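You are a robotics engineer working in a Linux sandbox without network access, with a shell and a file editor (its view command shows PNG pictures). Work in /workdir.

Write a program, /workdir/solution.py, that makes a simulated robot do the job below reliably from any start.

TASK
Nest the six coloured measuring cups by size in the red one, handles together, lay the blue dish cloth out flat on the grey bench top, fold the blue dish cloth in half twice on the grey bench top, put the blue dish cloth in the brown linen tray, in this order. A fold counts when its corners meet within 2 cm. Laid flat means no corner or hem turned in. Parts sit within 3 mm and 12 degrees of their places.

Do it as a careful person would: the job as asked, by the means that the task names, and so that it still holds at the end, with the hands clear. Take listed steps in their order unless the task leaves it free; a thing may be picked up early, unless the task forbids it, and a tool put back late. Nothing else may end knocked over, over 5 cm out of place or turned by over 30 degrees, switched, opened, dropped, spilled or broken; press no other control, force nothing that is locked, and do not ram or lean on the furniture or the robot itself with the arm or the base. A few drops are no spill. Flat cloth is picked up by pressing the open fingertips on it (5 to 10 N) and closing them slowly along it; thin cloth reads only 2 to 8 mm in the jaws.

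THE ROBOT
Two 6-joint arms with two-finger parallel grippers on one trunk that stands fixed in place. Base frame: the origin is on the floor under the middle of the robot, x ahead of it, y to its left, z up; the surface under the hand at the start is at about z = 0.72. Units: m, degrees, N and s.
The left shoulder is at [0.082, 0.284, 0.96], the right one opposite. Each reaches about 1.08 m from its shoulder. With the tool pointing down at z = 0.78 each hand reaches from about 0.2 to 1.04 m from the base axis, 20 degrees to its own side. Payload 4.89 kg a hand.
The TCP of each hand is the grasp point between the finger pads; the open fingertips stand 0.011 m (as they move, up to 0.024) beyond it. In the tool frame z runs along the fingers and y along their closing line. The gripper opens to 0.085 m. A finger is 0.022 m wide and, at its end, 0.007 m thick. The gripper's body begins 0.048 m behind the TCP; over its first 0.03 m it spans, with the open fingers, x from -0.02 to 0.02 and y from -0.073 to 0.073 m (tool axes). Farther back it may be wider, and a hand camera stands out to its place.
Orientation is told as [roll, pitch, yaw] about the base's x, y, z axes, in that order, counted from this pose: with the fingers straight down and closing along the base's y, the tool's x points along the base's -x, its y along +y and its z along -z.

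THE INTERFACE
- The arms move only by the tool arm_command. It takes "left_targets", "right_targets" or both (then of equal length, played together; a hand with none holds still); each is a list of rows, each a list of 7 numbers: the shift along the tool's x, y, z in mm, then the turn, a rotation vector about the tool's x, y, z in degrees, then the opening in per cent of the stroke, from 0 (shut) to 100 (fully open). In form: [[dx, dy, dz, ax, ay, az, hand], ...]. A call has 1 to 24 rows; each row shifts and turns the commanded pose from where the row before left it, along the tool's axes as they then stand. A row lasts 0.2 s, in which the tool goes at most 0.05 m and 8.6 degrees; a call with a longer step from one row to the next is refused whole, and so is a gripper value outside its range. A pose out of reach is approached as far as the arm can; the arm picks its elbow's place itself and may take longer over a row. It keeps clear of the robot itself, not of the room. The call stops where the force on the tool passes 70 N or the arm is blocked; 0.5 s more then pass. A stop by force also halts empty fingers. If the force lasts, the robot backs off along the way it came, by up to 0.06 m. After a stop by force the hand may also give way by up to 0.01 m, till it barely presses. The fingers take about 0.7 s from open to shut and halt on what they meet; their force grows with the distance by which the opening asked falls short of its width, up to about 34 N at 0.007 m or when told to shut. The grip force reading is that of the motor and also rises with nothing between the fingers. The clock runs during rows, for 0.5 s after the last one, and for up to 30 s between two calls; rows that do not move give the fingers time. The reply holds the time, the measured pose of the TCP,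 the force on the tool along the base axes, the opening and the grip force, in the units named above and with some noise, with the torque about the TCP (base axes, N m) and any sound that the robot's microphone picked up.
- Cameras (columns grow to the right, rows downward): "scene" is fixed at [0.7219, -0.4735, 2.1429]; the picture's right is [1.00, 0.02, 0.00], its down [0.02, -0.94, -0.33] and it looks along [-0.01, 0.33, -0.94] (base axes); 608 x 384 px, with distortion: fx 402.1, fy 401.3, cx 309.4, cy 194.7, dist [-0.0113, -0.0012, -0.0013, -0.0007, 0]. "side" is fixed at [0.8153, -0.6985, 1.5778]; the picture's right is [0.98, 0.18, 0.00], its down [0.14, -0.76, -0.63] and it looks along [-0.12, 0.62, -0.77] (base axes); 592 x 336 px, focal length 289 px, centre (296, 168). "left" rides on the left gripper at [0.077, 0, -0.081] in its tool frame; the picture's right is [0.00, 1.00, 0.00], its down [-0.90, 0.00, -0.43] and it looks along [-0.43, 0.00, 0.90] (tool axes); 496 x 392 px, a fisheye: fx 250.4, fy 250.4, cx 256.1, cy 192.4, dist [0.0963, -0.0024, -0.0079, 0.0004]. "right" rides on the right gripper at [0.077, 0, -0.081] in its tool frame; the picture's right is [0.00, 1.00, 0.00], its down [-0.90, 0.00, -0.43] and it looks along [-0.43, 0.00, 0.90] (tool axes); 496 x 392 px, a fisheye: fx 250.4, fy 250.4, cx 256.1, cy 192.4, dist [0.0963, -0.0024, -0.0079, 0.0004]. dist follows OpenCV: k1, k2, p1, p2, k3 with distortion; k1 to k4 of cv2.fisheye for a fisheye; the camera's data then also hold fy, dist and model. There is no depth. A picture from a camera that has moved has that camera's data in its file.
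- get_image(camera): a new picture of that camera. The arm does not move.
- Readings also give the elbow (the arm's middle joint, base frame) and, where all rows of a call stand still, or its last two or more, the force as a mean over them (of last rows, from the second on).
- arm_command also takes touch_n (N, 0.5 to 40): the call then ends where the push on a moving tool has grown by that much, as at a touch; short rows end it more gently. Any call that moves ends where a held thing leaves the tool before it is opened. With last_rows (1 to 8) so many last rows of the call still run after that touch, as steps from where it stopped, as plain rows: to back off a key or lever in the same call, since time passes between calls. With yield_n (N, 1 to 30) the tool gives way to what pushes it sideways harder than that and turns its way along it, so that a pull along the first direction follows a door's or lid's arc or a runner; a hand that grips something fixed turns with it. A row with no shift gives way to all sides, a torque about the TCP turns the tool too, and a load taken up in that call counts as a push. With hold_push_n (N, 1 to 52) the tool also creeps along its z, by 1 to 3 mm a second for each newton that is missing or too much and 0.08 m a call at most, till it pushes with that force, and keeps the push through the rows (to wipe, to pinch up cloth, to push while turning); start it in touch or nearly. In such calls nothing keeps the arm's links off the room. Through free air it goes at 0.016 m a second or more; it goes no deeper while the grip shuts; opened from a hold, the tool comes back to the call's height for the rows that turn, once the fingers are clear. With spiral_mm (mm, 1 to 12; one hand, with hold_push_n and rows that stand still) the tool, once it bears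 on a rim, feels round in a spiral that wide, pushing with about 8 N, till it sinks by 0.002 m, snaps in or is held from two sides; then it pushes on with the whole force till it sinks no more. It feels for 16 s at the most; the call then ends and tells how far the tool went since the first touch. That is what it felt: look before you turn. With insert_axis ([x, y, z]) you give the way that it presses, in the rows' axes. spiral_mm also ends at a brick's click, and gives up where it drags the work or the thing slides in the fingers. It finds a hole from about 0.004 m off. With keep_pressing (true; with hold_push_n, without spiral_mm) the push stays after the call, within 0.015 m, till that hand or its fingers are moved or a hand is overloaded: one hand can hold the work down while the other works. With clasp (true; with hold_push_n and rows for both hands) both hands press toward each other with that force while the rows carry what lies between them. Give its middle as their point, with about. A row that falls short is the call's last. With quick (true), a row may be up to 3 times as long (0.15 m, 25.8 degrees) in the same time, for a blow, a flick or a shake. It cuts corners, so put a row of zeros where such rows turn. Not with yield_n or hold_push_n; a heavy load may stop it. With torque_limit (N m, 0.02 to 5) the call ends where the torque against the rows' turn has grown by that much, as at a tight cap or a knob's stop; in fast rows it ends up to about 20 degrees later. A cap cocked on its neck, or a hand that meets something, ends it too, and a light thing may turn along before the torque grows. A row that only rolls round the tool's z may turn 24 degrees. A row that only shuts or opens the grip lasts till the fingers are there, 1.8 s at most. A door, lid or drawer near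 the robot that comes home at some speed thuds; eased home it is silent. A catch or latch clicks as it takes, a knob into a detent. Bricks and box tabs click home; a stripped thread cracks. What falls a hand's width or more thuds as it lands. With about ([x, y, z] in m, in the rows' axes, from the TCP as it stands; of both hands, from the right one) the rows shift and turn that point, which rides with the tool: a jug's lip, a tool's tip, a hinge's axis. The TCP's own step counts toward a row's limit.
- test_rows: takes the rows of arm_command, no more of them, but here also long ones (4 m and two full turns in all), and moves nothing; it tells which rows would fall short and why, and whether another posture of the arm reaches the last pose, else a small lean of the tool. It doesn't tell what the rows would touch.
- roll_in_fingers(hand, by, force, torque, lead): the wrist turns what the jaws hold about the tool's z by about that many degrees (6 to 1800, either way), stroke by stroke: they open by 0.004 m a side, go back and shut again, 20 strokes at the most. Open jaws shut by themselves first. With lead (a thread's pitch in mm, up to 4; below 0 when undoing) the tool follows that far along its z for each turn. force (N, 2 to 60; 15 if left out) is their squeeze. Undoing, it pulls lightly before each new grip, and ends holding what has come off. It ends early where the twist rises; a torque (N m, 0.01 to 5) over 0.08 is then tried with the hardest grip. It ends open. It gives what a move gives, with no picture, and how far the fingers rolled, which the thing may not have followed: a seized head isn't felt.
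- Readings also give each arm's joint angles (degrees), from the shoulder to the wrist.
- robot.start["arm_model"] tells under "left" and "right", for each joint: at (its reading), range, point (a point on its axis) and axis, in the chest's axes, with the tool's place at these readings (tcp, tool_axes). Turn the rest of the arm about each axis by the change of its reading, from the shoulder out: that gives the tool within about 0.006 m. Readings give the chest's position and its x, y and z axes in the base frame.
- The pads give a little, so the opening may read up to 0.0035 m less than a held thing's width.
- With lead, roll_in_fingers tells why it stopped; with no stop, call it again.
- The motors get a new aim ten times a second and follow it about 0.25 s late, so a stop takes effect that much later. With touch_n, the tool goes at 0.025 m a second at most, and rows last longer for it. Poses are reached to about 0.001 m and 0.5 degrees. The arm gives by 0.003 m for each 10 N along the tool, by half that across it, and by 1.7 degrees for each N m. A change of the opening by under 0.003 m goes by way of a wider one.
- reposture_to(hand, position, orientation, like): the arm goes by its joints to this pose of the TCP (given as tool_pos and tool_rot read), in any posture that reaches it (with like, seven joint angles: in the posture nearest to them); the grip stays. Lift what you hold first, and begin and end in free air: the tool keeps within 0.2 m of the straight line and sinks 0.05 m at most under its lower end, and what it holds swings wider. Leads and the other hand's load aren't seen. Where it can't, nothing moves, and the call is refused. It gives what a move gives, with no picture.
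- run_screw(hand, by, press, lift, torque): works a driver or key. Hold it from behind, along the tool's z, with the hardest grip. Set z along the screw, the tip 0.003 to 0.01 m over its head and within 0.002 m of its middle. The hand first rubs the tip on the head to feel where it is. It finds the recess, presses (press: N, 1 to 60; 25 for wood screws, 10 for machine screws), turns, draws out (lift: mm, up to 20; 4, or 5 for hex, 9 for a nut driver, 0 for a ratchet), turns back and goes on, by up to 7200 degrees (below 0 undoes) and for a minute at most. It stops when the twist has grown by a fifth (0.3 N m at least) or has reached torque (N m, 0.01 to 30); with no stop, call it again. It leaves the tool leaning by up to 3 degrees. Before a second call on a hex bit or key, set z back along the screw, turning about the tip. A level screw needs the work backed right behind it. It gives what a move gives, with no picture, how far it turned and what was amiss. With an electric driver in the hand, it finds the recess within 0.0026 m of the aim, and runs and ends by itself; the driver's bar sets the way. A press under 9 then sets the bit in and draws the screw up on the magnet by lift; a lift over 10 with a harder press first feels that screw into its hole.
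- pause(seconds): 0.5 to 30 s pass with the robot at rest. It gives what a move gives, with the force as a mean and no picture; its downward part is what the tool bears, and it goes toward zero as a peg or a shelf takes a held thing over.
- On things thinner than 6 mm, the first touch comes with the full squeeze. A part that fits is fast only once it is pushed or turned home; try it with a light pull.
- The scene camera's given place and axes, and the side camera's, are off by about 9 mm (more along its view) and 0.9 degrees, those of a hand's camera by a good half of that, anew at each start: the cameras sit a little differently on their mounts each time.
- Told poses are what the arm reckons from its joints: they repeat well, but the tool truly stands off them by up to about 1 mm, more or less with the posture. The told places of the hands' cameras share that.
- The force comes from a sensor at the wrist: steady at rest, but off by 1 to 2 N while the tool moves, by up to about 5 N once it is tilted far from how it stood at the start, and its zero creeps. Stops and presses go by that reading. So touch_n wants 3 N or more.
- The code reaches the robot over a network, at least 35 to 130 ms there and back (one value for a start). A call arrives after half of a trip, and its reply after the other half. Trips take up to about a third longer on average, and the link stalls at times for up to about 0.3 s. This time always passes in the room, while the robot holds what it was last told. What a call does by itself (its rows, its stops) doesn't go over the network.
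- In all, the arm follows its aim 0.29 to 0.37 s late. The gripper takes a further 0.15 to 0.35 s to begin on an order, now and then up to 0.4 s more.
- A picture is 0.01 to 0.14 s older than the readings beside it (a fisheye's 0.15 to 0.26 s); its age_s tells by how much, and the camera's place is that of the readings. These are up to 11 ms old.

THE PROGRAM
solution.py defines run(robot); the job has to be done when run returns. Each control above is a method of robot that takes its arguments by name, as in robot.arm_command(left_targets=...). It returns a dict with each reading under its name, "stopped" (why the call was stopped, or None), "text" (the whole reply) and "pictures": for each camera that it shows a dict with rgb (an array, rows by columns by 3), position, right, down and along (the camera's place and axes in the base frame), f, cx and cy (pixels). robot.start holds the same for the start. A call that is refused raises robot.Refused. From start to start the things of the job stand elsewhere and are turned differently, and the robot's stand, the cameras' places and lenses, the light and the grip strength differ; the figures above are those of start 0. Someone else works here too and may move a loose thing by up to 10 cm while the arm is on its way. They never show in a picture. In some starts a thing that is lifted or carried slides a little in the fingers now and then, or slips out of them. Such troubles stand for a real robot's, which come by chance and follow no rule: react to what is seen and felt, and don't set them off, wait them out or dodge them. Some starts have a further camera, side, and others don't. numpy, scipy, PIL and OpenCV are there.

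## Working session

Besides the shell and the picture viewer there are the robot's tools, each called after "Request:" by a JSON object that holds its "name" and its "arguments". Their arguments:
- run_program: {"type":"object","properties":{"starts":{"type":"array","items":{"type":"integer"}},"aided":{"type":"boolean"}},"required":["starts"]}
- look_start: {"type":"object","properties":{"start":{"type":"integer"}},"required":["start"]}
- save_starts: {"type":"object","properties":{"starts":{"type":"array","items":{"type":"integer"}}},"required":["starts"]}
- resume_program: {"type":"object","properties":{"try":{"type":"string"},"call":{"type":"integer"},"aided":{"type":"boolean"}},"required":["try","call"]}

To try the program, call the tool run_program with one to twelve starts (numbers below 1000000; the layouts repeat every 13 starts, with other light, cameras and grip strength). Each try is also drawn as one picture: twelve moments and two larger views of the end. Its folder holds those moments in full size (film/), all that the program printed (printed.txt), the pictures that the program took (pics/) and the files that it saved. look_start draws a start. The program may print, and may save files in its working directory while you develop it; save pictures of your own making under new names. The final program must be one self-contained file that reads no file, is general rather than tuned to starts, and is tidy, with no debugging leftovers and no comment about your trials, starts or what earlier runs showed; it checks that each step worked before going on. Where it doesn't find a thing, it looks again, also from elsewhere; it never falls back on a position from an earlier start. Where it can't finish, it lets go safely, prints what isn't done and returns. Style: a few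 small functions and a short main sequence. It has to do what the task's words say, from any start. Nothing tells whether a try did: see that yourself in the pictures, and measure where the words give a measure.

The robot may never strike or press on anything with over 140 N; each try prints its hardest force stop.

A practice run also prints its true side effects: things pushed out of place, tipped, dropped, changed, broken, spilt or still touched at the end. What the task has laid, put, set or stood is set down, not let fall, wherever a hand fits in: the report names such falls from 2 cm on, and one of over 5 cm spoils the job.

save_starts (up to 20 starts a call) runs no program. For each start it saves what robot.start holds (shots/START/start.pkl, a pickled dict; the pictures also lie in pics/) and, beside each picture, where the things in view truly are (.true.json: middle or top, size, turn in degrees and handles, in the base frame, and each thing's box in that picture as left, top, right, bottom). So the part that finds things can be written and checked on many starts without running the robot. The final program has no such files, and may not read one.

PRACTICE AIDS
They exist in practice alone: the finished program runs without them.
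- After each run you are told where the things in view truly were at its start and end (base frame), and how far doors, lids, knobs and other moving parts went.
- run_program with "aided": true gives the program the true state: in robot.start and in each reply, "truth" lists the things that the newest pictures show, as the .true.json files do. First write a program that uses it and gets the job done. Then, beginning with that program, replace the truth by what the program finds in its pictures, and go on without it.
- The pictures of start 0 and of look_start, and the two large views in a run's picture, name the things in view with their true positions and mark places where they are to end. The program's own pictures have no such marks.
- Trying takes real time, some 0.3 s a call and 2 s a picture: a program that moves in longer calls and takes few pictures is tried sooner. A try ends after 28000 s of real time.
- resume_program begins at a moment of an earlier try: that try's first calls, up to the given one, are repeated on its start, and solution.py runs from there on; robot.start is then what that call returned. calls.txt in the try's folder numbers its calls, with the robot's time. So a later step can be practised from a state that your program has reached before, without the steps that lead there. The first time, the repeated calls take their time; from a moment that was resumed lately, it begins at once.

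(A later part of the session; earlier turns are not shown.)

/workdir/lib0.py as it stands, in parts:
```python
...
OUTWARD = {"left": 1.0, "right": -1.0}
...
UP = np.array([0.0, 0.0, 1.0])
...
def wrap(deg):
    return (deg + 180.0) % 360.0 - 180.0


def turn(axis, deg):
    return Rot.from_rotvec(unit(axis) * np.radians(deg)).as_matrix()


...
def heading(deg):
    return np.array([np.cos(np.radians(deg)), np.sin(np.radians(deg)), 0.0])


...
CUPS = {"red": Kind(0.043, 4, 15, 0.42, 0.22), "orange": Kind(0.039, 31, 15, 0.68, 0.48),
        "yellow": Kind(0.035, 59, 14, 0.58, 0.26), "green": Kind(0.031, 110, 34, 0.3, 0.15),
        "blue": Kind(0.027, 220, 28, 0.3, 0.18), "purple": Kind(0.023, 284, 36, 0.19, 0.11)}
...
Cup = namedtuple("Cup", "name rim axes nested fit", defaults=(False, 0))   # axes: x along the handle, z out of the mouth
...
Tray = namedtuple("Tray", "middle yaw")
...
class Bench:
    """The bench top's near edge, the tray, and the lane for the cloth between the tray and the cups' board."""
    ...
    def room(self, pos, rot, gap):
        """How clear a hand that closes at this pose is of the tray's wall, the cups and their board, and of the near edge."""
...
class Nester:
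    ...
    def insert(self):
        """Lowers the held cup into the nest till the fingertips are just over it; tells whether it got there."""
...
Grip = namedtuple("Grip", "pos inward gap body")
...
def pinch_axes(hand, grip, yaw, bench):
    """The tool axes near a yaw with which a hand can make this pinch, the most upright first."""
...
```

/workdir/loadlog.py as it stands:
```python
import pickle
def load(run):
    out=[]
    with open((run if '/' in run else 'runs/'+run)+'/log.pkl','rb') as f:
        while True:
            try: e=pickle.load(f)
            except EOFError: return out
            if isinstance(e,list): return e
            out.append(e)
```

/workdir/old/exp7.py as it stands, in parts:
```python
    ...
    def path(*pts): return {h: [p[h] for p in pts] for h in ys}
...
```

Request:
{"name": "run_program", "arguments": {"starts": [324,325,326,327,328,329,330,331,332,333,334,335]}}

```text
start 324: the program ran to its end; ended at 572 s after 278 calls; force stops 0; side effects: none; picture: runs/075_start324/film.png
truly, at the start (base frame, m): orange nesting cup middle [0.727, 0.342, 0.76], turned -90.0 degrees; yellow nesting cup middle [0.491, 0.425, 0.76], turned 95.0 degrees; green nesting cup middle [0.876, 0.231, 0.738], turned -14.0 degrees; blue nesting cup middle [0.623, 0.336, 0.76], turned -90.0 degrees; purple nesting cup middle [0.511, 0.265, 0.76], turned 161.0 degrees; blue dish cloth middle [0.609, -0.072, 0.744], its own corners [[0.556, -0.075, 0.721], [0.601, -0.155, 0.721], [0.615, -0.127, 0.721], [0.649, 0.063, 0.721]], 22% lying open; grey bench top top [0.789, -0.04, 0.72], turned -90.0 degrees; linen tray top [0.727, -0.394, 0.725], turned -124.0 degrees; drying board middle [0.644, 0.295, 0.726], turned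 -90.0 degrees; red nesting cup middle [0.675, 0.245, 0.76], turned 90.0 degrees; brown linen tray middle [0.727, -0.394, 0.735], turned -124.0 degrees
truly, at the end (base frame, m): orange nesting cup middle [0.675, 0.247, 0.764], turned 90.0 degrees; yellow nesting cup middle [0.675, 0.25, 0.768], turned 90.0 degrees; green nesting cup middle [0.675, 0.252, 0.772], turned 90.0 degrees; blue nesting cup middle [0.675, 0.254, 0.776], turned 90.0 degrees; purple nesting cup middle [0.675, 0.255, 0.78], turned 91.0 degrees; blue dish cloth middle [0.721, -0.393, 0.729], its own corners [[0.702, -0.281, 0.726], [0.701, -0.285, 0.732], [0.699, -0.281, 0.728], [0.7, -0.281, 0.727]], 27% lying open; grey bench top top [0.789, -0.04, 0.72], turned -90.0 degrees; linen tray top [0.728, -0.395, 0.725], turned -124.0 degrees; drying board middle [0.644, 0.295, 0.726], turned -90.0 degrees; red nesting cup middle [0.675, 0.245, 0.76], turned 90.0 degrees; brown linen tray middle [0.728, -0.395, 0.735], turned -124.0 degrees; door lever middle [0.339, 0.772, 1.021], turned to -0.0 degrees (shut 0.0, open 40.0)
truly, parts that move: door lever turns from 0 (shut) to 40 (open) degrees: -0 at the start, -0 to -0 on the way, -0 at the end

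start 325: the program ran to its end; ended at 813 s after 344 calls; force stops 0; side effects: none; picture: runs/075_start325/film.png
truly, at the start (base frame, m): orange nesting cup middle [0.797, 0.457, 0.748], turned 177.0 degrees; yellow nesting cup middle [0.599, 0.431, 0.758], turned -48.0 degrees; green nesting cup middle [0.904, 0.325, 0.76], turned 19.0 degrees; blue nesting cup middle [0.723, 0.336, 0.76], turned -90.0 degrees; purple nesting cup middle [0.671, 0.255, 0.76], turned 90.0 degrees; blue dish cloth middle [0.705, -0.099, 0.743], its own corners [[0.649, -0.088, 0.721], [0.642, -0.199, 0.721], [0.696, -0.16, 0.721], [0.766, 0.028, 0.721]], 22% lying open; grey bench top top [0.889, -0.04, 0.72], turned -90.0 degrees; linen tray top [0.818, -0.374, 0.725], turned -75.0 degrees; drying board middle [0.744, 0.295, 0.726], turned -90.0 degrees; red nesting cup middle [0.775, 0.245, 0.76], turned 90.0 degrees
truly, at the end (base frame, m): orange nesting cup middle [0.775, 0.246, 0.764], turned 90.0 degrees; yellow nesting cup middle [0.776, 0.248, 0.768], turned 90.0 degrees; green nesting cup middle [0.776, 0.251, 0.772], turned 90.0 degrees; blue nesting cup middle [0.776, 0.253, 0.776], turned 89.0 degrees; purple nesting cup middle [0.775, 0.255, 0.78], turned 88.0 degrees; blue dish cloth middle [0.824, -0.358, 0.729], its own corners [[0.876, -0.258, 0.73], [0.882, -0.259, 0.728], [0.883, -0.263, 0.726], [0.872, -0.268, 0.747]], 27% lying open; grey bench top top [0.889, -0.04, 0.72], turned -90.0 degrees; linen tray top [0.818, -0.374, 0.725], turned -75.0 degrees; drying board middle [0.744, 0.295, 0.726], turned -90.0 degrees; door lever middle [0.439, 0.772, 1.021], turned to -0.0 degrees (shut 0.0, open 40.0); red nesting cup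 middle [0.775, 0.245, 0.76], turned 90.0 degrees; brown linen tray middle [0.818, -0.374, 0.735], turned -75.0 degrees
truly, parts that move: door lever turns from 0 (shut) to 40 (open) degrees: -0 at the start, -0 to -0 on the way, -0 at the end

start 326: the program ran to its end; ended at 541 s after 251 calls; force stops 0; side effects: none; picture: runs/075_start326/film.png
truly, at the start (base frame, m): orange nesting cup middle [0.764, 0.463, 0.75], turned 46.0 degrees; yellow nesting cup middle [0.519, 0.34, 0.76], turned -90.0 degrees; green nesting cup middle [0.827, 0.186, 0.76], turned -31.0 degrees; blue nesting cup middle [0.623, 0.336, 0.76], turned -90.0 degrees; purple nesting cup middle [0.571, 0.255, 0.76], turned 90.0 degrees; blue dish cloth middle [0.612, -0.096, 0.741], its own corners [[0.55, -0.092, 0.721], [0.564, -0.186, 0.721], [0.636, -0.17, 0.721], [0.697, 0.012, 0.721]], 22% lying open; grey bench top top [0.789, -0.04, 0.72], turned -90.0 degrees; linen tray top [0.718, -0.419, 0.725], turned -90.0 degrees; drying board middle [0.644, 0.295, 0.726], turned -90.0 degrees; red nesting cup middle [0.675, 0.245, 0.76], turned 90.0 degrees; brown linen tray middle [0.718, -0.419, 0.735], turned -90.0 degrees; door lever middle [0.339, 0.772, 1.021], turned to -0.0 degrees (shut 0.0, open 40.0)
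truly, at the end (base frame, m): orange nesting cup middle [0.675, 0.248, 0.764], turned 90.0 degrees; yellow nesting cup middle [0.675, 0.249, 0.768], turned 90.0 degrees; green nesting cup middle [0.675, 0.252, 0.772], turned 90.0 degrees; blue nesting cup middle [0.675, 0.254, 0.776], turned 90.0 degrees; purple nesting cup middle [0.676, 0.257, 0.78], turned 89.0 degrees; blue dish cloth middle [0.722, -0.404, 0.729], its own corners [[0.801, -0.321, 0.729], [0.803, -0.324, 0.728], [0.801, -0.327, 0.726], [0.802, -0.328, 0.731]], 27% lying open; grey bench top top [0.789, -0.04, 0.72], turned -90.0 degrees; linen tray top [0.718, -0.419, 0.725], turned -90.0 degrees; drying board middle [0.644, 0.295, 0.726], turned -90.0 degrees; brown linen tray middle [0.718, -0.419, 0.735], turned -90.0 degrees; red nesting cup middle [0.675, 0.245, 0.76], turned 90.0 degrees; door lever middle [0.339, 0.772, 1.021], turned to -0.0 degrees (shut 0.0, open 40.0)
truly, parts that move: door lever turns from 0 (shut) to 40 (open) degrees: -0 at the start, -0 to -0 on the way, -0 at the end

start 327: the program ran to its end; ended at 694 s after 308 calls; force stops 0; side effects: none; picture: runs/075_start327/film.png
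truly, at the start (base frame, m): orange nesting cup middle [0.727, 0.442, 0.76], turned -90.0 degrees; yellow nesting cup middle [0.491, 0.374, 0.76], turned -71.0 degrees; green nesting cup middle [0.808, 0.251, 0.748], turned 16.0 degrees; blue nesting cup middle [0.623, 0.436, 0.76], turned -90.0 degrees; purple nesting cup middle [0.522, 0.221, 0.748], turned -130.0 degrees; blue dish cloth middle [0.646, -0.014, 0.74], its own corners [[0.592, -0.044, 0.721], [0.643, -0.118, 0.721], [0.68, -0.081, 0.721], [0.668, 0.14, 0.721]], 23% lying open; grey bench top top [0.789, 0.06, 0.72], turned -90.0 degrees; linen tray top [0.749, -0.273, 0.725], turned -67.0 degrees; red nesting cup middle [0.675, 0.345, 0.76], turned 90.0 degrees; drying board middle [0.644, 0.395, 0.726], turned -90.0 degrees; brown linen tray middle [0.749, -0.273, 0.735], turned -67.0 degrees
truly, at the end (base frame, m): orange nesting cup middle [0.675, 0.348, 0.764], turned 90.0 degrees; yellow nesting cup middle [0.675, 0.35, 0.768], turned 90.0 degrees; green nesting cup middle [0.675, 0.352, 0.772], turned 90.0 degrees; blue nesting cup middle [0.674, 0.353, 0.776], turned 91.0 degrees; purple nesting cup middle [0.675, 0.356, 0.78], turned 89.0 degrees; blue dish cloth middle [0.749, -0.263, 0.729], its own corners [[0.789, -0.157, 0.731], [0.79, -0.159, 0.727], [0.792, -0.16, 0.726], [0.79, -0.163, 0.736]], 26% lying open; grey bench top top [0.789, 0.06, 0.72], turned -90.0 degrees; linen tray top [0.749, -0.273, 0.725], turned -67.0 degrees; red nesting cup middle [0.675, 0.345, 0.76], turned 90.0 degrees; drying board middle [0.644, 0.395, 0.726], turned -90.0 degrees; brown linen tray middle [0.749, -0.273, 0.735], turned -67.0 degrees

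start 328: the program ran to its end; ended at 1017 s after 417 calls; force stops 0; side effects: striped cloth on the floor; picture: runs/075_start328/film.png
truly, at the start (base frame, m): orange nesting cup middle [0.777, 0.392, 0.76], turned -90.0 degrees; yellow nesting cup middle [0.557, 0.446, 0.76], turned 18.0 degrees; green nesting cup middle [0.87, 0.181, 0.748], turned -15.0 degrees; blue nesting cup middle [0.673, 0.386, 0.76], turned -90.0 degrees; purple nesting cup middle [0.605, 0.278, 0.76], turned 2.0 degrees; blue dish cloth middle [0.627, -0.032, 0.74], its own corners [[0.583, -0.053, 0.721], [0.633, -0.136, 0.721], [0.658, -0.094, 0.722], [0.652, 0.131, 0.723]], 24% lying open; grey bench top top [0.839, 0.01, 0.72], turned -90.0 degrees; linen tray top [0.717, -0.298, 0.725], turned -85.0 degrees; red nesting cup middle [0.725, 0.295, 0.76], turned 90.0 degrees; brown linen tray middle [0.717, -0.298, 0.735], turned -85.0 degrees; drying board middle [0.694, 0.345, 0.726], turned -90.0 degrees
truly, at the end (base frame, m): orange nesting cup middle [0.726, 0.298, 0.764], turned 90.0 degrees; yellow nesting cup middle [0.725, 0.299, 0.768], turned 92.0 degrees; green nesting cup middle [0.725, 0.301, 0.772], turned 91.0 degrees; blue nesting cup middle [0.725, 0.302, 0.776], turned 91.0 degrees; purple nesting cup middle [0.726, 0.305, 0.78], turned 91.0 degrees; blue dish cloth middle [0.475, 0.346, 0.015], its own corners [[0.631, 0.423, 0.001], [0.431, 0.506, 0.001], [0.364, 0.364, 0.001], [0.428, 0.308, 0.001]], 44% lying open; grey bench top top [0.839, 0.01, 0.72], turned -90.0 degrees; linen tray top [0.717, -0.298, 0.725], turned -85.0 degrees; drying board middle [0.694, 0.345, 0.726], turned -90.0 degrees; red nesting cup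 middle [0.725, 0.295, 0.76], turned 90.0 degrees; brown linen tray middle [0.717, -0.298, 0.735], turned -85.0 degrees; door lever middle [0.389, 0.822, 1.021], turned to -0.0 degrees (shut 0.0, open 40.0)
truly, parts that move: door lever turns from 0 (shut) to 40 (open) degrees: -0 at the start, -0 to -0 on the way, -0 at the end
Once more, since the cloth's end isn't in both hands.
Once more, since the folded cloth is out of shape.
Stopped, since the cloth is nowhere in sight. Not done: lay the cloth out flat, fold it twice, put it in the tray.

start 329: the program ran to its end; ended at 552 s after 260 calls; force stops 0; side effects: none; picture: runs/075_start329/film.png
truly, at the start (base frame, m): orange nesting cup middle [0.889, 0.425, 0.76], turned 139.0 degrees; yellow nesting cup middle [0.608, 0.478, 0.747], turned 95.0 degrees; green nesting cup middle [0.946, 0.225, 0.748], turned -94.0 degrees; blue nesting cup middle [0.722, 0.42, 0.76], turned 100.0 degrees; purple nesting cup middle [0.671, 0.255, 0.76], turned 90.0 degrees; blue dish cloth middle [0.816, -0.108, 0.741], its own corners [[0.771, -0.133, 0.721], [0.848, -0.199, 0.721], [0.855, -0.168, 0.724], [0.787, 0.044, 0.721]], 23% lying open; grey bench top top [0.889, -0.04, 0.72], turned -90.0 degrees; linen tray top [0.884, -0.346, 0.725], turned -101.0 degrees; drying board middle [0.744, 0.295, 0.726], turned -90.0 degrees; red nesting cup middle [0.775, 0.245, 0.76], turned 90.0 degrees; door lever middle [0.439, 0.772, 1.021], turned to -0.0 degrees (shut 0.0, open 40.0)
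truly, at the end (base frame, m): orange nesting cup middle [0.775, 0.247, 0.764], turned 90.0 degrees; yellow nesting cup middle [0.775, 0.249, 0.768], turned 90.0 degrees; green nesting cup middle [0.775, 0.251, 0.772], turned 88.0 degrees; blue nesting cup middle [0.775, 0.253, 0.776], turned 89.0 degrees; purple nesting cup middle [0.775, 0.256, 0.78], turned 90.0 degrees; blue dish cloth middle [0.891, -0.342, 0.729], its own corners [[0.988, -0.284, 0.726], [0.981, -0.28, 0.73], [0.985, -0.276, 0.728], [0.988, -0.283, 0.728]], 27% lying open; grey bench top top [0.889, -0.04, 0.72], turned -90.0 degrees; linen tray top [0.884, -0.346, 0.725], turned -101.0 degrees; drying board middle [0.744, 0.295, 0.726], turned -90.0 degrees; door lever middle [0.439, 0.772, 1.021], turned to -0.0 degrees (shut 0.0, open 40.0); red nesting cup middle [0.775, 0.244, 0.76], turned 90.0 degrees
truly, parts that move: door lever turns from 0 (shut) to 40 (open) degrees: -0 at the start, -0 to -0 on the way, -0 at the end

start 330: the program ran to its end; ended at 1179 s after 480 calls; force stops 0; side effects: none; picture: runs/075_start330/film.png
truly, at the start (base frame, m): orange nesting cup middle [0.862, 0.414, 0.76], turned 3.0 degrees; yellow nesting cup middle [0.605, 0.402, 0.76], turned -27.0 degrees; green nesting cup middle [0.915, 0.224, 0.76], turned -33.0 degrees; blue nesting cup middle [0.723, 0.336, 0.76], turned -90.0 degrees; purple nesting cup middle [0.615, 0.231, 0.76], turned 102.0 degrees; blue dish cloth middle [0.709, -0.074, 0.743], its own corners [[0.656, -0.065, 0.721], [0.662, -0.158, 0.721], [0.694, -0.155, 0.721], [0.805, 0.047, 0.721]], 23% lying open; grey bench top top [0.889, -0.04, 0.72], turned -90.0 degrees; linen tray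 top [0.832, -0.434, 0.725], turned -128.0 degrees; drying board middle [0.744, 0.295, 0.726], turned -90.0 degrees; red nesting cup middle [0.775, 0.245, 0.76], turned 90.0 degrees; door lever middle [0.439, 0.772, 1.021], turned to -0.0 degrees (shut 0.0, open 40.0)
truly, at the end (base frame, m): orange nesting cup middle [0.775, 0.247, 0.764], turned 90.0 degrees; yellow nesting cup middle [0.775, 0.25, 0.768], turned 91.0 degrees; green nesting cup middle [0.775, 0.252, 0.772], turned 90.0 degrees; blue nesting cup middle [0.776, 0.253, 0.776], turned 90.0 degrees; purple nesting cup middle [0.776, 0.256, 0.78], turned 89.0 degrees; blue dish cloth middle [0.824, -0.424, 0.729], its own corners [[0.814, -0.314, 0.735], [0.812, -0.314, 0.726], [0.808, -0.314, 0.727], [0.81, -0.31, 0.727]], 27% lying open; grey bench top top [0.889, -0.04, 0.72], turned -90.0 degrees; linen tray top [0.832, -0.434, 0.725], turned -128.0 degrees; drying board middle [0.744, 0.295, 0.726], turned -90.0 degrees; door lever middle [0.439, 0.772, 1.021], turned to -0.0 degrees (shut 0.0, open 40.0); red nesting cup middle [0.775, 0.245, 0.76], turned 90.0 degrees; brown linen tray middle [0.832, -0.434, 0.735], turned -128.0 degrees
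truly, parts that move: door lever turns from 0 (shut) to 40 (open) degrees: -0 at the start, -0 to -0 on the way, -0 at the end

start 331: the program ran to its end; ended at 469 s after 222 calls; force stops 0; side effects: none; picture: runs/075_start331/film.png
truly, at the start (base frame, m): orange nesting cup middle [0.682, 0.491, 0.76], turned 75.0 degrees; yellow nesting cup middle [0.459, 0.408, 0.76], turned -128.0 degrees; green nesting cup middle [0.78, 0.254, 0.76], turned 40.0 degrees; blue nesting cup middle [0.573, 0.386, 0.76], turned -90.0 degrees; purple nesting cup middle [0.506, 0.228, 0.76], turned -131.0 degrees; blue dish cloth middle [0.64, -0.016, 0.744], its own corners [[0.579, -0.019, 0.721], [0.61, -0.12, 0.721], [0.645, -0.099, 0.721], [0.682, 0.144, 0.725]], 22% lying open; grey bench top top [0.739, 0.01, 0.72], turned -90.0 degrees; linen tray top [0.591, -0.346, 0.725], turned -65.0 degrees; drying board middle [0.594, 0.345, 0.726], turned -90.0 degrees; red nesting cup middle [0.625, 0.295, 0.76], turned 90.0 degrees; brown linen tray middle [0.591, -0.346, 0.735], turned -65.0 degrees
truly, at the end (base frame, m): orange nesting cup middle [0.625, 0.298, 0.764], turned 90.0 degrees; yellow nesting cup middle [0.625, 0.3, 0.768], turned 90.0 degrees; green nesting cup middle [0.625, 0.302, 0.772], turned 90.0 degrees; blue nesting cup middle [0.625, 0.304, 0.776], turned 90.0 degrees; purple nesting cup middle [0.625, 0.307, 0.78], turned 90.0 degrees; blue dish cloth middle [0.585, -0.337, 0.728], its own corners [[0.616, -0.229, 0.728], [0.614, -0.226, 0.731], [0.621, -0.232, 0.731], [0.617, -0.232, 0.726]], 27% lying open; grey bench top top [0.739, 0.01, 0.72], turned -90.0 degrees; linen tray top [0.591, -0.346, 0.725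], turned -65.0 degrees; brown linen tray middle [0.591, -0.346, 0.735], turned -65.0 degrees; drying board middle [0.594, 0.345, 0.726], turned -90.0 degrees; red nesting cup middle [0.625, 0.295, 0.76], turned 90.0 degrees

start 332: the program ran to its end; ended at 598 s after 281 calls; force stops 0; side effects: none; picture: runs/075_start332/film.png
truly, at the start (base frame, m): orange nesting cup middle [0.677, 0.392, 0.76], turned -90.0 degrees; yellow nesting cup middle [0.452, 0.46, 0.76], turned 100.0 degrees; green nesting cup middle [0.812, 0.194, 0.738], turned -33.0 degrees; blue nesting cup middle [0.573, 0.386, 0.76], turned -90.0 degrees; purple nesting cup middle [0.515, 0.234, 0.748], turned 96.0 degrees; blue dish cloth middle [0.659, -0.074, 0.746], its own corners [[0.61, -0.081, 0.721], [0.637, -0.179, 0.721], [0.691, -0.15, 0.721], [0.715, 0.044, 0.721]], 20% lying open; grey bench top top [0.739, 0.01, 0.72], turned -90.0 degrees; linen tray top [0.712, -0.358, 0.725], turned -105.0 degrees; drying board middle [0.594, 0.345, 0.726], turned -90.0 degrees; red nesting cup middle [0.625, 0.295, 0.76], turned 90.0 degrees; brown linen tray middle [0.712, -0.358, 0.735], turned -105.0 degrees
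truly, at the end (base frame, m): orange nesting cup middle [0.625, 0.297, 0.764], turned 90.0 degrees; yellow nesting cup middle [0.625, 0.3, 0.768], turned 90.0 degrees; green nesting cup middle [0.626, 0.302, 0.772], turned 90.0 degrees; blue nesting cup middle [0.626, 0.303, 0.776], turned 90.0 degrees; purple nesting cup middle [0.625, 0.306, 0.78], turned 89.0 degrees; blue dish cloth middle [0.717, -0.35, 0.729], its own corners [[0.814, -0.291, 0.727], [0.812, -0.287, 0.732], [0.813, -0.294, 0.731], [0.816, -0.295, 0.726]], 27% lying open; grey bench top top [0.739, 0.01, 0.72], turned -90.0 degrees; linen tray top [0.712, -0.358, 0.725], turned -105.0 degrees; drying board middle [0.594, 0.345, 0.726], turned -90.0 degrees; red nesting cup middle [0.625, 0.295, 0.76], turned 90.0 degrees; brown linen tray middle [0.712, -0.358, 0.735], turned -105.0 degrees
truly, parts that move: door lever turns from 0 (shut) to 40 (open) degrees: -0 at the start, -0 to -0 on the way, -0 at the end
Once more, since the hem has rolled over in the jaws.

start 333: the program ran to its end; ended at 599 s after 275 calls; force stops 0; side effects: none; picture: runs/075_start333/film.png
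truly, at the start (base frame, m): orange nesting cup middle [0.727, 0.342, 0.76], turned -90.0 degrees; yellow nesting cup middle [0.509, 0.376, 0.76], turned -108.0 degrees; green nesting cup middle [0.874, 0.315, 0.748], turned -17.0 degrees; blue nesting cup middle [0.623, 0.336, 0.76], turned -90.0 degrees; purple nesting cup middle [0.552, 0.186, 0.76], turned 148.0 degrees; blue dish cloth middle [0.712, -0.09, 0.744], its own corners [[0.659, -0.12, 0.721], [0.708, -0.211, 0.721], [0.734, -0.145, 0.721], [0.715, 0.06, 0.721]], 23% lying open; grey bench top top [0.789, -0.04, 0.72], turned -90.0 degrees; linen tray top [0.728, -0.39, 0.725], turned -75.0 degrees; red nesting cup middle [0.675, 0.245, 0.76], turned 90.0 degrees; drying board middle [0.644, 0.295, 0.726], turned -90.0 degrees
truly, at the end (base frame, m): orange nesting cup middle [0.675, 0.247, 0.764], turned 90.0 degrees; yellow nesting cup middle [0.675, 0.249, 0.768], turned 90.0 degrees; green nesting cup middle [0.675, 0.251, 0.772], turned 90.0 degrees; blue nesting cup middle [0.675, 0.252, 0.776], turned 91.0 degrees; purple nesting cup middle [0.675, 0.255, 0.78], turned 90.0 degrees; blue dish cloth middle [0.722, -0.384, 0.729], its own corners [[0.779, -0.288, 0.726], [0.776, -0.29, 0.735], [0.776, -0.283, 0.728], [0.777, -0.285, 0.727]], 27% lying open; grey bench top top [0.789, -0.04, 0.72], turned -90.0 degrees; linen tray top [0.728, -0.39, 0.725], turned -75.0 degrees; drying board middle [0.644, 0.295, 0.726], turned -90.0 degrees; red nesting cup middle [0.675, 0.245, 0.76], turned 90.0 degrees; brown linen tray middle [0.728, -0.39, 0.735], turned -75.0 degrees
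truly, parts that move: door lever turns from 0 (shut) to 40 (open) degrees: -0 at the start, -0 to -0 on the way, -0 at the end

start 334: the program ran to its end; ended at 512 s after 249 calls; force stops 0; side effects: none; picture: runs/075_start334/film.png
truly, at the start (base frame, m): orange nesting cup middle [0.761, 0.472, 0.75], turned 44.0 degrees; yellow nesting cup middle [0.505, 0.433, 0.76], turned 84.0 degrees; green nesting cup middle [0.873, 0.241, 0.748], turned 22.0 degrees; blue nesting cup middle [0.623, 0.336, 0.76], turned -90.0 degrees; purple nesting cup middle [0.53, 0.255, 0.76], turned 104.0 degrees; blue dish cloth middle [0.726, -0.073, 0.745], its own corners [[0.673, -0.088, 0.721], [0.732, -0.165, 0.721], [0.756, -0.129, 0.721], [0.743, 0.065, 0.721]], 21% lying open; grey bench top top [0.789, -0.04, 0.72], turned -90.0 degrees; linen tray top [0.648, -0.357, 0.725], turned -79.0 degrees; drying board middle [0.644, 0.295, 0.726], turned -90.0 degrees; red nesting cup middle [0.675, 0.245, 0.76], turned 90.0 degrees; brown linen tray middle [0.648, -0.357, 0.735], turned -79.0 degrees
truly, at the end (base frame, m): orange nesting cup middle [0.675, 0.247, 0.764], turned 90.0 degrees; yellow nesting cup middle [0.674, 0.248, 0.768], turned 90.0 degrees; green nesting cup middle [0.675, 0.249, 0.772], turned 90.0 degrees; blue nesting cup middle [0.674, 0.251, 0.776], turned 91.0 degrees; purple nesting cup middle [0.674, 0.254, 0.78], turned 91.0 degrees; blue dish cloth middle [0.65, -0.345, 0.729], its own corners [[0.717, -0.255, 0.726], [0.713, -0.255, 0.732], [0.714, -0.251, 0.73], [0.717, -0.253, 0.727]], 26% lying open; grey bench top top [0.789, -0.04, 0.72], turned -90.0 degrees; linen tray top [0.648, -0.357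, 0.725], turned -79.0 degrees; brown linen tray middle [0.648, -0.357, 0.735], turned -79.0 degrees; drying board middle [0.644, 0.295, 0.726], turned -90.0 degrees; red nesting cup middle [0.675, 0.245, 0.76], turned 90.0 degrees
truly, parts that move: door lever turns from 0 (shut) to 40 (open) degrees: -0 at the start, -0 to -0 on the way, -0 at the end

start 335: the program ran to its end; ended at 729 s after 308 calls; force stops 0; side effects: none; picture: runs/075_start335/film.png
truly, at the start (base frame, m): orange nesting cup middle [0.85, 0.413, 0.76], turned 28.0 degrees; yellow nesting cup middle [0.583, 0.335, 0.76], turned 100.0 degrees; green nesting cup middle [0.971, 0.199, 0.745], turned 11.0 degrees; blue nesting cup middle [0.723, 0.337, 0.76], turned -90.0 degrees; purple nesting cup middle [0.683, 0.182, 0.76], turned -98.0 degrees; blue dish cloth middle [0.744, -0.044, 0.744], its own corners [[0.686, -0.055, 0.721], [0.726, -0.139, 0.721], [0.78, -0.11, 0.721], [0.755, 0.094, 0.731]], 20% lying open; grey bench top top [0.889, -0.04, 0.72], turned -90.0 degrees; linen tray top [0.796, -0.427, 0.725], turned -70.0 degrees; red nesting cup middle [0.775, 0.246, 0.76], turned 90.0 degrees; drying board middle [0.744, 0.295, 0.726], turned -90.0 degrees
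truly, at the end (base frame, m): orange nesting cup middle [0.774, 0.248, 0.764], turned 91.0 degrees; yellow nesting cup middle [0.775, 0.251, 0.768], turned 90.0 degrees; green nesting cup middle [0.775, 0.252, 0.772], turned 90.0 degrees; blue nesting cup middle [0.775, 0.255, 0.776], turned 91.0 degrees; purple nesting cup middle [0.775, 0.257, 0.78], turned 91.0 degrees; blue dish cloth middle [0.792, -0.425, 0.729], its own corners [[0.842, -0.325, 0.727], [0.838, -0.327, 0.735], [0.84, -0.32, 0.73], [0.841, -0.324, 0.728]], 26% lying open; grey bench top top [0.889, -0.04, 0.72], turned -90.0 degrees; linen tray top [0.798, -0.43, 0.725], turned -70.0 degrees; drying board middle [0.744, 0.295, 0.726], turned -90.0 degrees; door lever middle [0.439, 0.772, 1.021], turned to -0.0 degrees (shut 0.0, open 40.0); brown linen tray middle [0.798, -0.43, 0.735], turned -70.0 degrees; red nesting cup middle [0.775, 0.245, 0.76], turned 90.0 degrees
truly, parts that move: door lever turns from 0 (shut) to 40 (open) degrees: -0 at the start, -0 to -0 on the way, -0 at the end
```

```bash
cd /workdir; cat pv.py; ls runs/075_start328/pics | tail -70 | tr '\n' ' '; echo; ls runs/075_start325/pics | tail -14 | tr '\n' ' '; cat runs/075_start328/printed.txt; ls runs/075_start328/film
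```

```text
"""pv.py SCALE COLS x0,y0,x1,y1 rundir names... (or -N = last N) -> view/a.png"""
import sys,glob,os,cv2,numpy as np
s=float(sys.argv[1]); cols=int(sys.argv[2]); x0,y0,x1,y1=map(int,sys.argv[3].split(','))
ims=[]; d=None
for a in sys.argv[4:]:
    if os.path.isdir(a): d=a; allp=sorted(glob.glob(d+'/pics/*.png')); continue
    if ':' in a:
        i,j=a.split(':'); fs=allp[int(i):(int(j) if j else None)]
    else: fs=glob.glob(d+'/pics/%03d_*.png'%int(a))
    for f in fs:
        im=cv2.imread(f)[y0:y1,x0:x1].astype(np.float32); im=np.clip(im*min(2,230/np.percentile(im,99)),0,255).astype(np.uint8)
        im=cv2.resize(im,None,fx=s,fy=s,interpolation=cv2.INTER_CUBIC)
        cv2.putText(im,d.rstrip('/')[-3:]+':'+os.path.basename(f)[:5],(2,12),0,0.45,(0,0,255),1); ims.append(im)
ims+=[np.zeros_like(ims[0])]*(-len(ims)%cols)
cv2.imwrite('view/a.png',np.vstack([np.hstack(ims[i:i+cols]) for i in range(0,len(ims),cols)]))
332_right.json 332_right.png 334_left.json 334_left.png 336_right.json 336_right.png 347_right.json 347_right.png 359_right.json 359_right.png 370_right.json 370_right.png 372_left.json 372_left.png 374_right.json 374_right.png 376_right.json 376_right.png 378_left.json 378_left.png 394_right.json 394_right.png 400_right.json 400_right.png 402_left.json 402_left.png 404_right.json 404_right.png 406_right.json 406_right.png 409_left.json 409_left.png 415_left.json 415_left.png 417_right.json 417_right.png 419_left.json 419_left.png 421_right.json 421_right.png 429_left.json 429_left.png 430_right.json 430_right.png 435_left.json 435_left.png 437_right.json 437_right.png 447_right.json 447_right.png 449_right.json 449_right.png 451_right.json 451_right.png 455_right.json 455_right.png 457_right.json 457_right.png 459_right.json 459_right.png 461_right.json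 461_right.png 463_right.json 463_right.png 465_right.json 465_right.png 467_right.json 467_right.png 469_right.json 469_right.png 
355_right.json 355_right.png 363_right.json 363_right.png 368_right.json 368_right.png 370_right.json 370_right.png 372_right.json 372_right.png 390_right.json 390_right.png 392_right.json 392_right.png Once more, since the cloth's end isn't in both hands.
Once more, since the folded cloth is out of shape.
Stopped, since the cloth is nowhere in sight. Not done: lay the cloth out flat, fold it twice, put it in the tray.
00_0s.png
01_41s.png
02_80s.png
03_107s.png
04_152s.png
05_222s.png
06_336s.png
07_471s.png
08_650s.png
09_762s.png
10_894s.png
11_1017s.png
```

View /workdir/runs/075_start328/film.png

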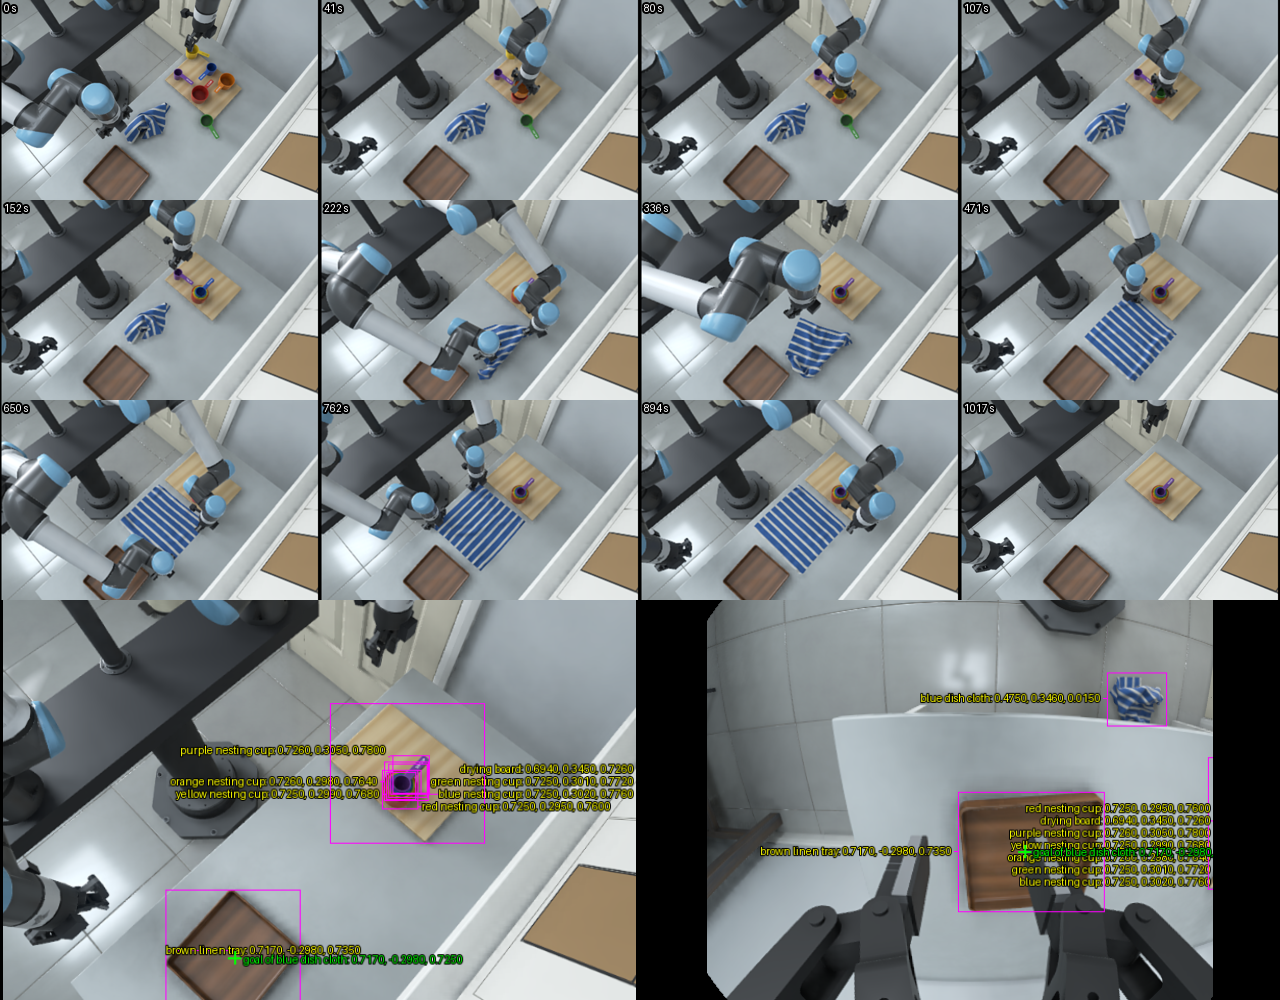

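```bash
cd /workdir && python pv.py 0.8 4 0,0,496,392 runs/075_start328 417 429 430 435 437 447 449 451 455 457 459 461; tail -62 runs/075_start328/calls.txt | tr '\n' ';'
```

```text
356 893.5 s arm_command;357 893.7 s get_image;358 897.2 s arm_command;359 899.0 s arm_command;360 902.3 s arm_command;361 903.7 s arm_command;362 907.1 s arm_command;363 907.2 s get_image;364 910.5 s arm_command;365 910.6 s get_image;366 914.2 s arm_command;367 914.3 s get_image;368 917.3 s arm_command;369 917.4 s get_image;370 921.2 s arm_command;371 924.2 s arm_command;372 925.9 s arm_command;373 931.6 s arm_command;374 933.0 s arm_command;375 934.6 s arm_command;376 938.1 s arm_command;377 938.2 s get_image;378 938.6 s get_image;379 943.7 s arm_command;380 949.2 s arm_command;381 952.6 s arm_command;382 952.7 s get_image;383 956.0 s arm_command;384 956.1 s get_image;385 960.1 s arm_command;386 963.2 s arm_command;387 968.8 s arm_command;388 970.1 s arm_command;389 972.7 s arm_command;390 975.8 s arm_command;391 981.0 s arm_command;392 983.2 s arm_command;393 985.9 s arm_command;394 986.0 s get_image;395 988.6 s arm_command;396 988.8 s get_image;397 990.4 s arm_command;398 990.5 s get_image;399 993.1 s arm_command;400 996.1 s arm_command;401 996.2 s get_image;402 997.6 s arm_command;403 997.7 s get_image;404 1000.3 s arm_command;405 1000.5 s get_image;406 1003.0 s arm_command;407 1003.1 s get_image;408 1006.1 s arm_command;409 1006.2 s get_image;410 1007.6 s arm_command;411 1007.8 s get_image;412 1009.1 s arm_command;413 1009.3 s get_image;414 1010.7 s arm_command;415 1010.8 s get_image;416 1012.8 s arm_command;417 1016.9 s arm_command;
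```

View /workdir/view/a.png

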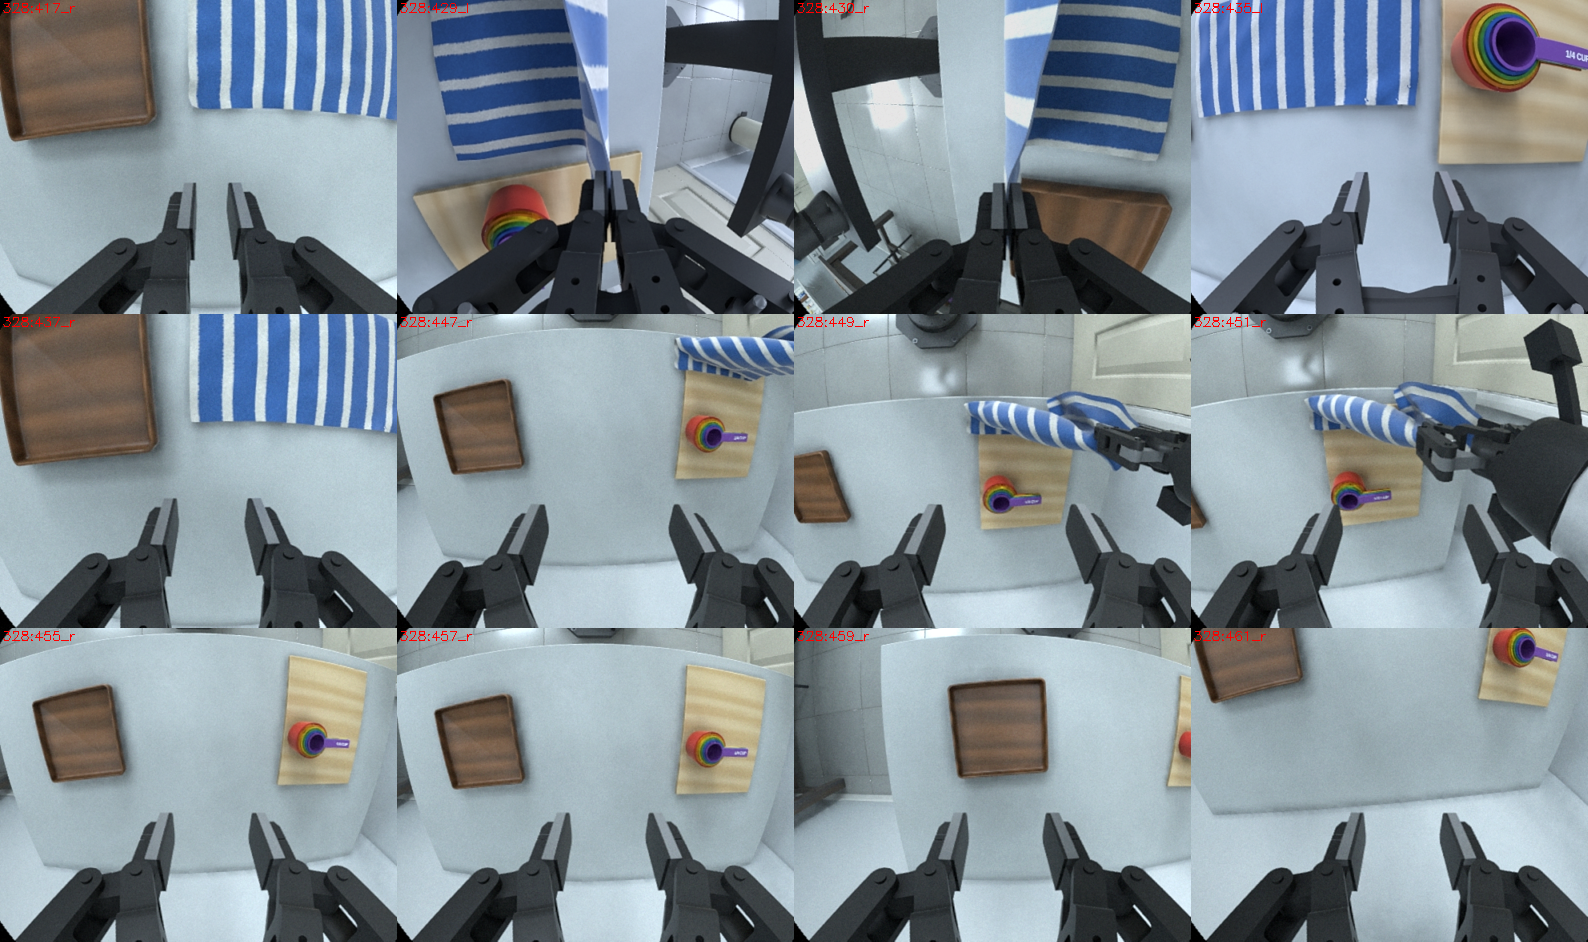

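```bash
cd /workdir && python pv.py 3 2 230,50,496,230 runs/075_start328 449 451 435 447
```

```text
(no output)
```

View /workdir/view/a.png

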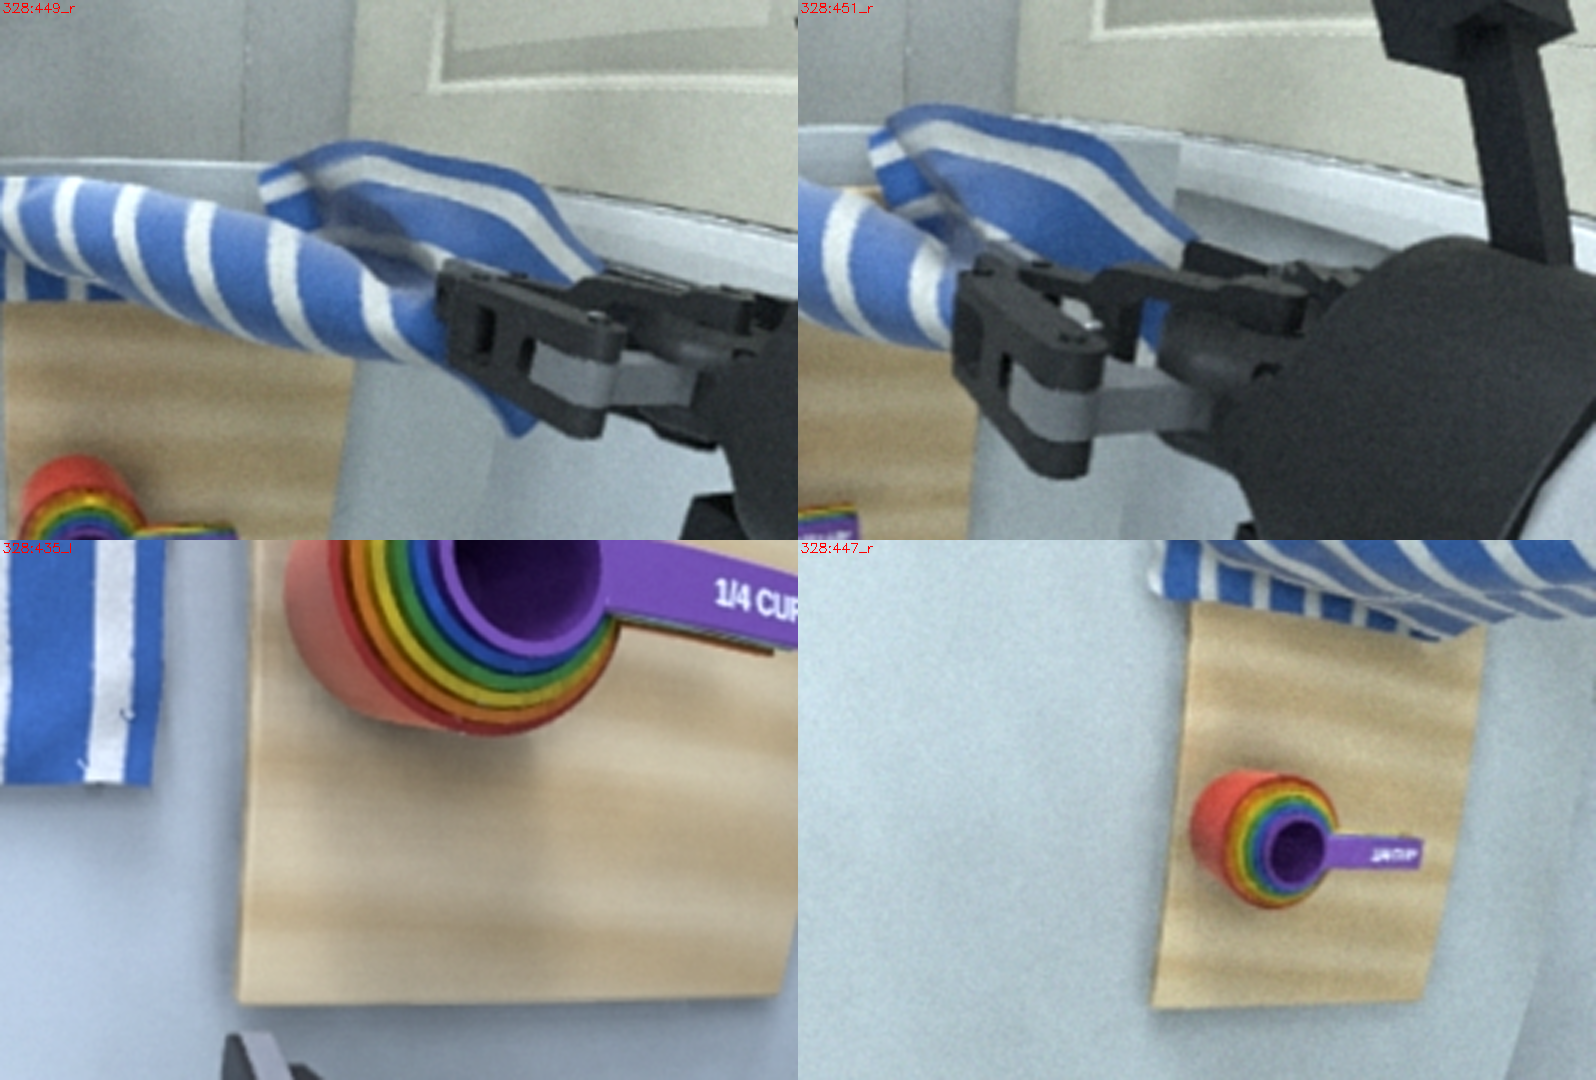

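```bash
cd /workdir && cat > /tmp/l.py <<'EOF'
import sys,re
sys.path.insert(0,'/workdir')
from lib0 import *
from loadlog import load
for run in sys.argv[1:]:
    txt=open(run+'/out.txt').read(); L=load(run)
    if 'let1' not in txt: continue
    T={}
    for e in L:
        for t in e[2].get('truth',[]): T[t['name']]=t
    b=Bench.__new__(Bench); b.edge=T['grey bench top']['top'][0]-0.345; tr=T['linen tray']; b.tray=Tray(np.array(tr['top']),wrap(4*tr['yaw'])/4)
    bo=T['drying board']; b.board=np.array([bo['centre'][0],bo['centre'][1]-0.125,0.72])
    r=np.array(T['red nesting cup']['centre'])
    b.nest=[Cup(n,r+[0,-0.0275,0.028+0.004*i],turn(UP,90),i>0) for i,n in enumerate(CUPS)]
    for m in re.finditer(r'PH #(\d+) let1.*\nstroke \[(.*), (.*)\] (\S+) (\S+) (\S+)\nstroked (\S+)\nstroke \[(.*), (.*)\] (\S+) (\S+) (\S+)\nstroked (\S+)',txt):
        i=int(m[1]); oc=[np.array(next(t for t in L[j][2]['truth'] if t['name']=='blue dish cloth')['own_corners']) for j in (i,i+1)]
        out=[]
        for k,hand in ((2,'left'),(8,'right')):
            inward=heading(float(m[k+2])); pin=np.array([float(m[k]),float(m[k+1]),0.72])+0.04*inward
            for stroke in (0.07,0.058):
                o=next(pinch_axes(hand,Grip(pin,inward,stroke,inward),-45*OUTWARD[hand],b),None)
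                if o: break
            out.append((stroke,o and o[0],o and round(b.room(*o[1])*1000),round(float(m[k+5])-float(m[k+4]),1)))
        print(run[-3:],out,'shift %d'%(1000*np.linalg.norm(oc[1]-oc[0],axis=1).max()), 'to board %d'%(1000*(b.board[1]-oc[0][:,1].max())), (oc[0][:,2]*1000-720).round())
EOF
python /tmp/l.py runs/070_*
```

```text
312 [(0.07, 16, 10, 12.8), (0.07, 0, 10, 12.5)] shift 4 to board 38 [ 1.  7.  9. 11.]
314 [(0.07, 16, 6, 12.1), (0.07, 0, 12, 12.2)] shift 18 to board 33 [1. 3. 1. 1.]
315 [(0.07, 16, 2, 12.3), (0.07, 0, 10, 12.0)] shift 5 to board 27 [3. 4. 2. 1.]
316 [(0.07, 16, 0, 12.7), (0.07, 0, 10, 12.7)] shift 5 to board 21 [3. 3. 1. 1.]
317 [(0.07, 8, 10, 13.3), (0.07, 0, 27, 12.7)] shift 3 to board 67 [ 1. 20.  1.  1.]
318 [(0.07, 8, 1, 12.3), (0.07, 0, 39, 11.4)] shift 3 to board 39 [3. 3. 1. 1.]
319 [(0.07, 8, 4, 12.3), (0.07, 0, 36, 11.3)] shift 41 to board 49 [1. 1. 2. 3.]
319 [(0.07, 8, 5, 12.1), (0.07, 0, 33, 11.5)] shift 1 to board 52 [3. 3. 1. 1.]
320 [(0.07, 16, 10, 14.3), (0.07, 0, 23, 12.0)] shift 19 to board 40 [2. 3. 1. 1.]
320 [(0.07, 8, 1, 12.5), (0.07, 0, 16, 12.4)] shift 3 to board 46 [1. 1. 2. 3.]
321 [(0.07, 16, 2, 12.7), (0.07, 0, 10, 11.9)] shift 3 to board 24 [1. 3. 4. 2.]
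322 [(0.07, 8, 9, 13.2), (0.07, 0, 28, 12.7)] shift 3 to board 54 [5. 1. 2. 7.]
323 [(0.07, 8, 7, 13.1), (0.07, 0, 18, 12.7)] shift 5 to board 54 [1. 1. 3. 3.]
```

```bash
cd /workdir && ls runs/075_start325/pics/*.png | tail -22 | xargs -n1 basename | tr '\n' ' '; python pv.py 2.2 5 175,45,335,175 runs/075_start325 -20:
```

```text
294_left.png 300_left.png 302_right.png 305_left.png 307_right.png 315_left.png 316_right.png 321_left.png 323_right.png 334_right.png 336_left.png 338_right.png 344_right.png 346_right.png 353_right.png 355_right.png 363_right.png 368_right.png 370_right.png 372_right.png 390_right.png 392_right.png 
```

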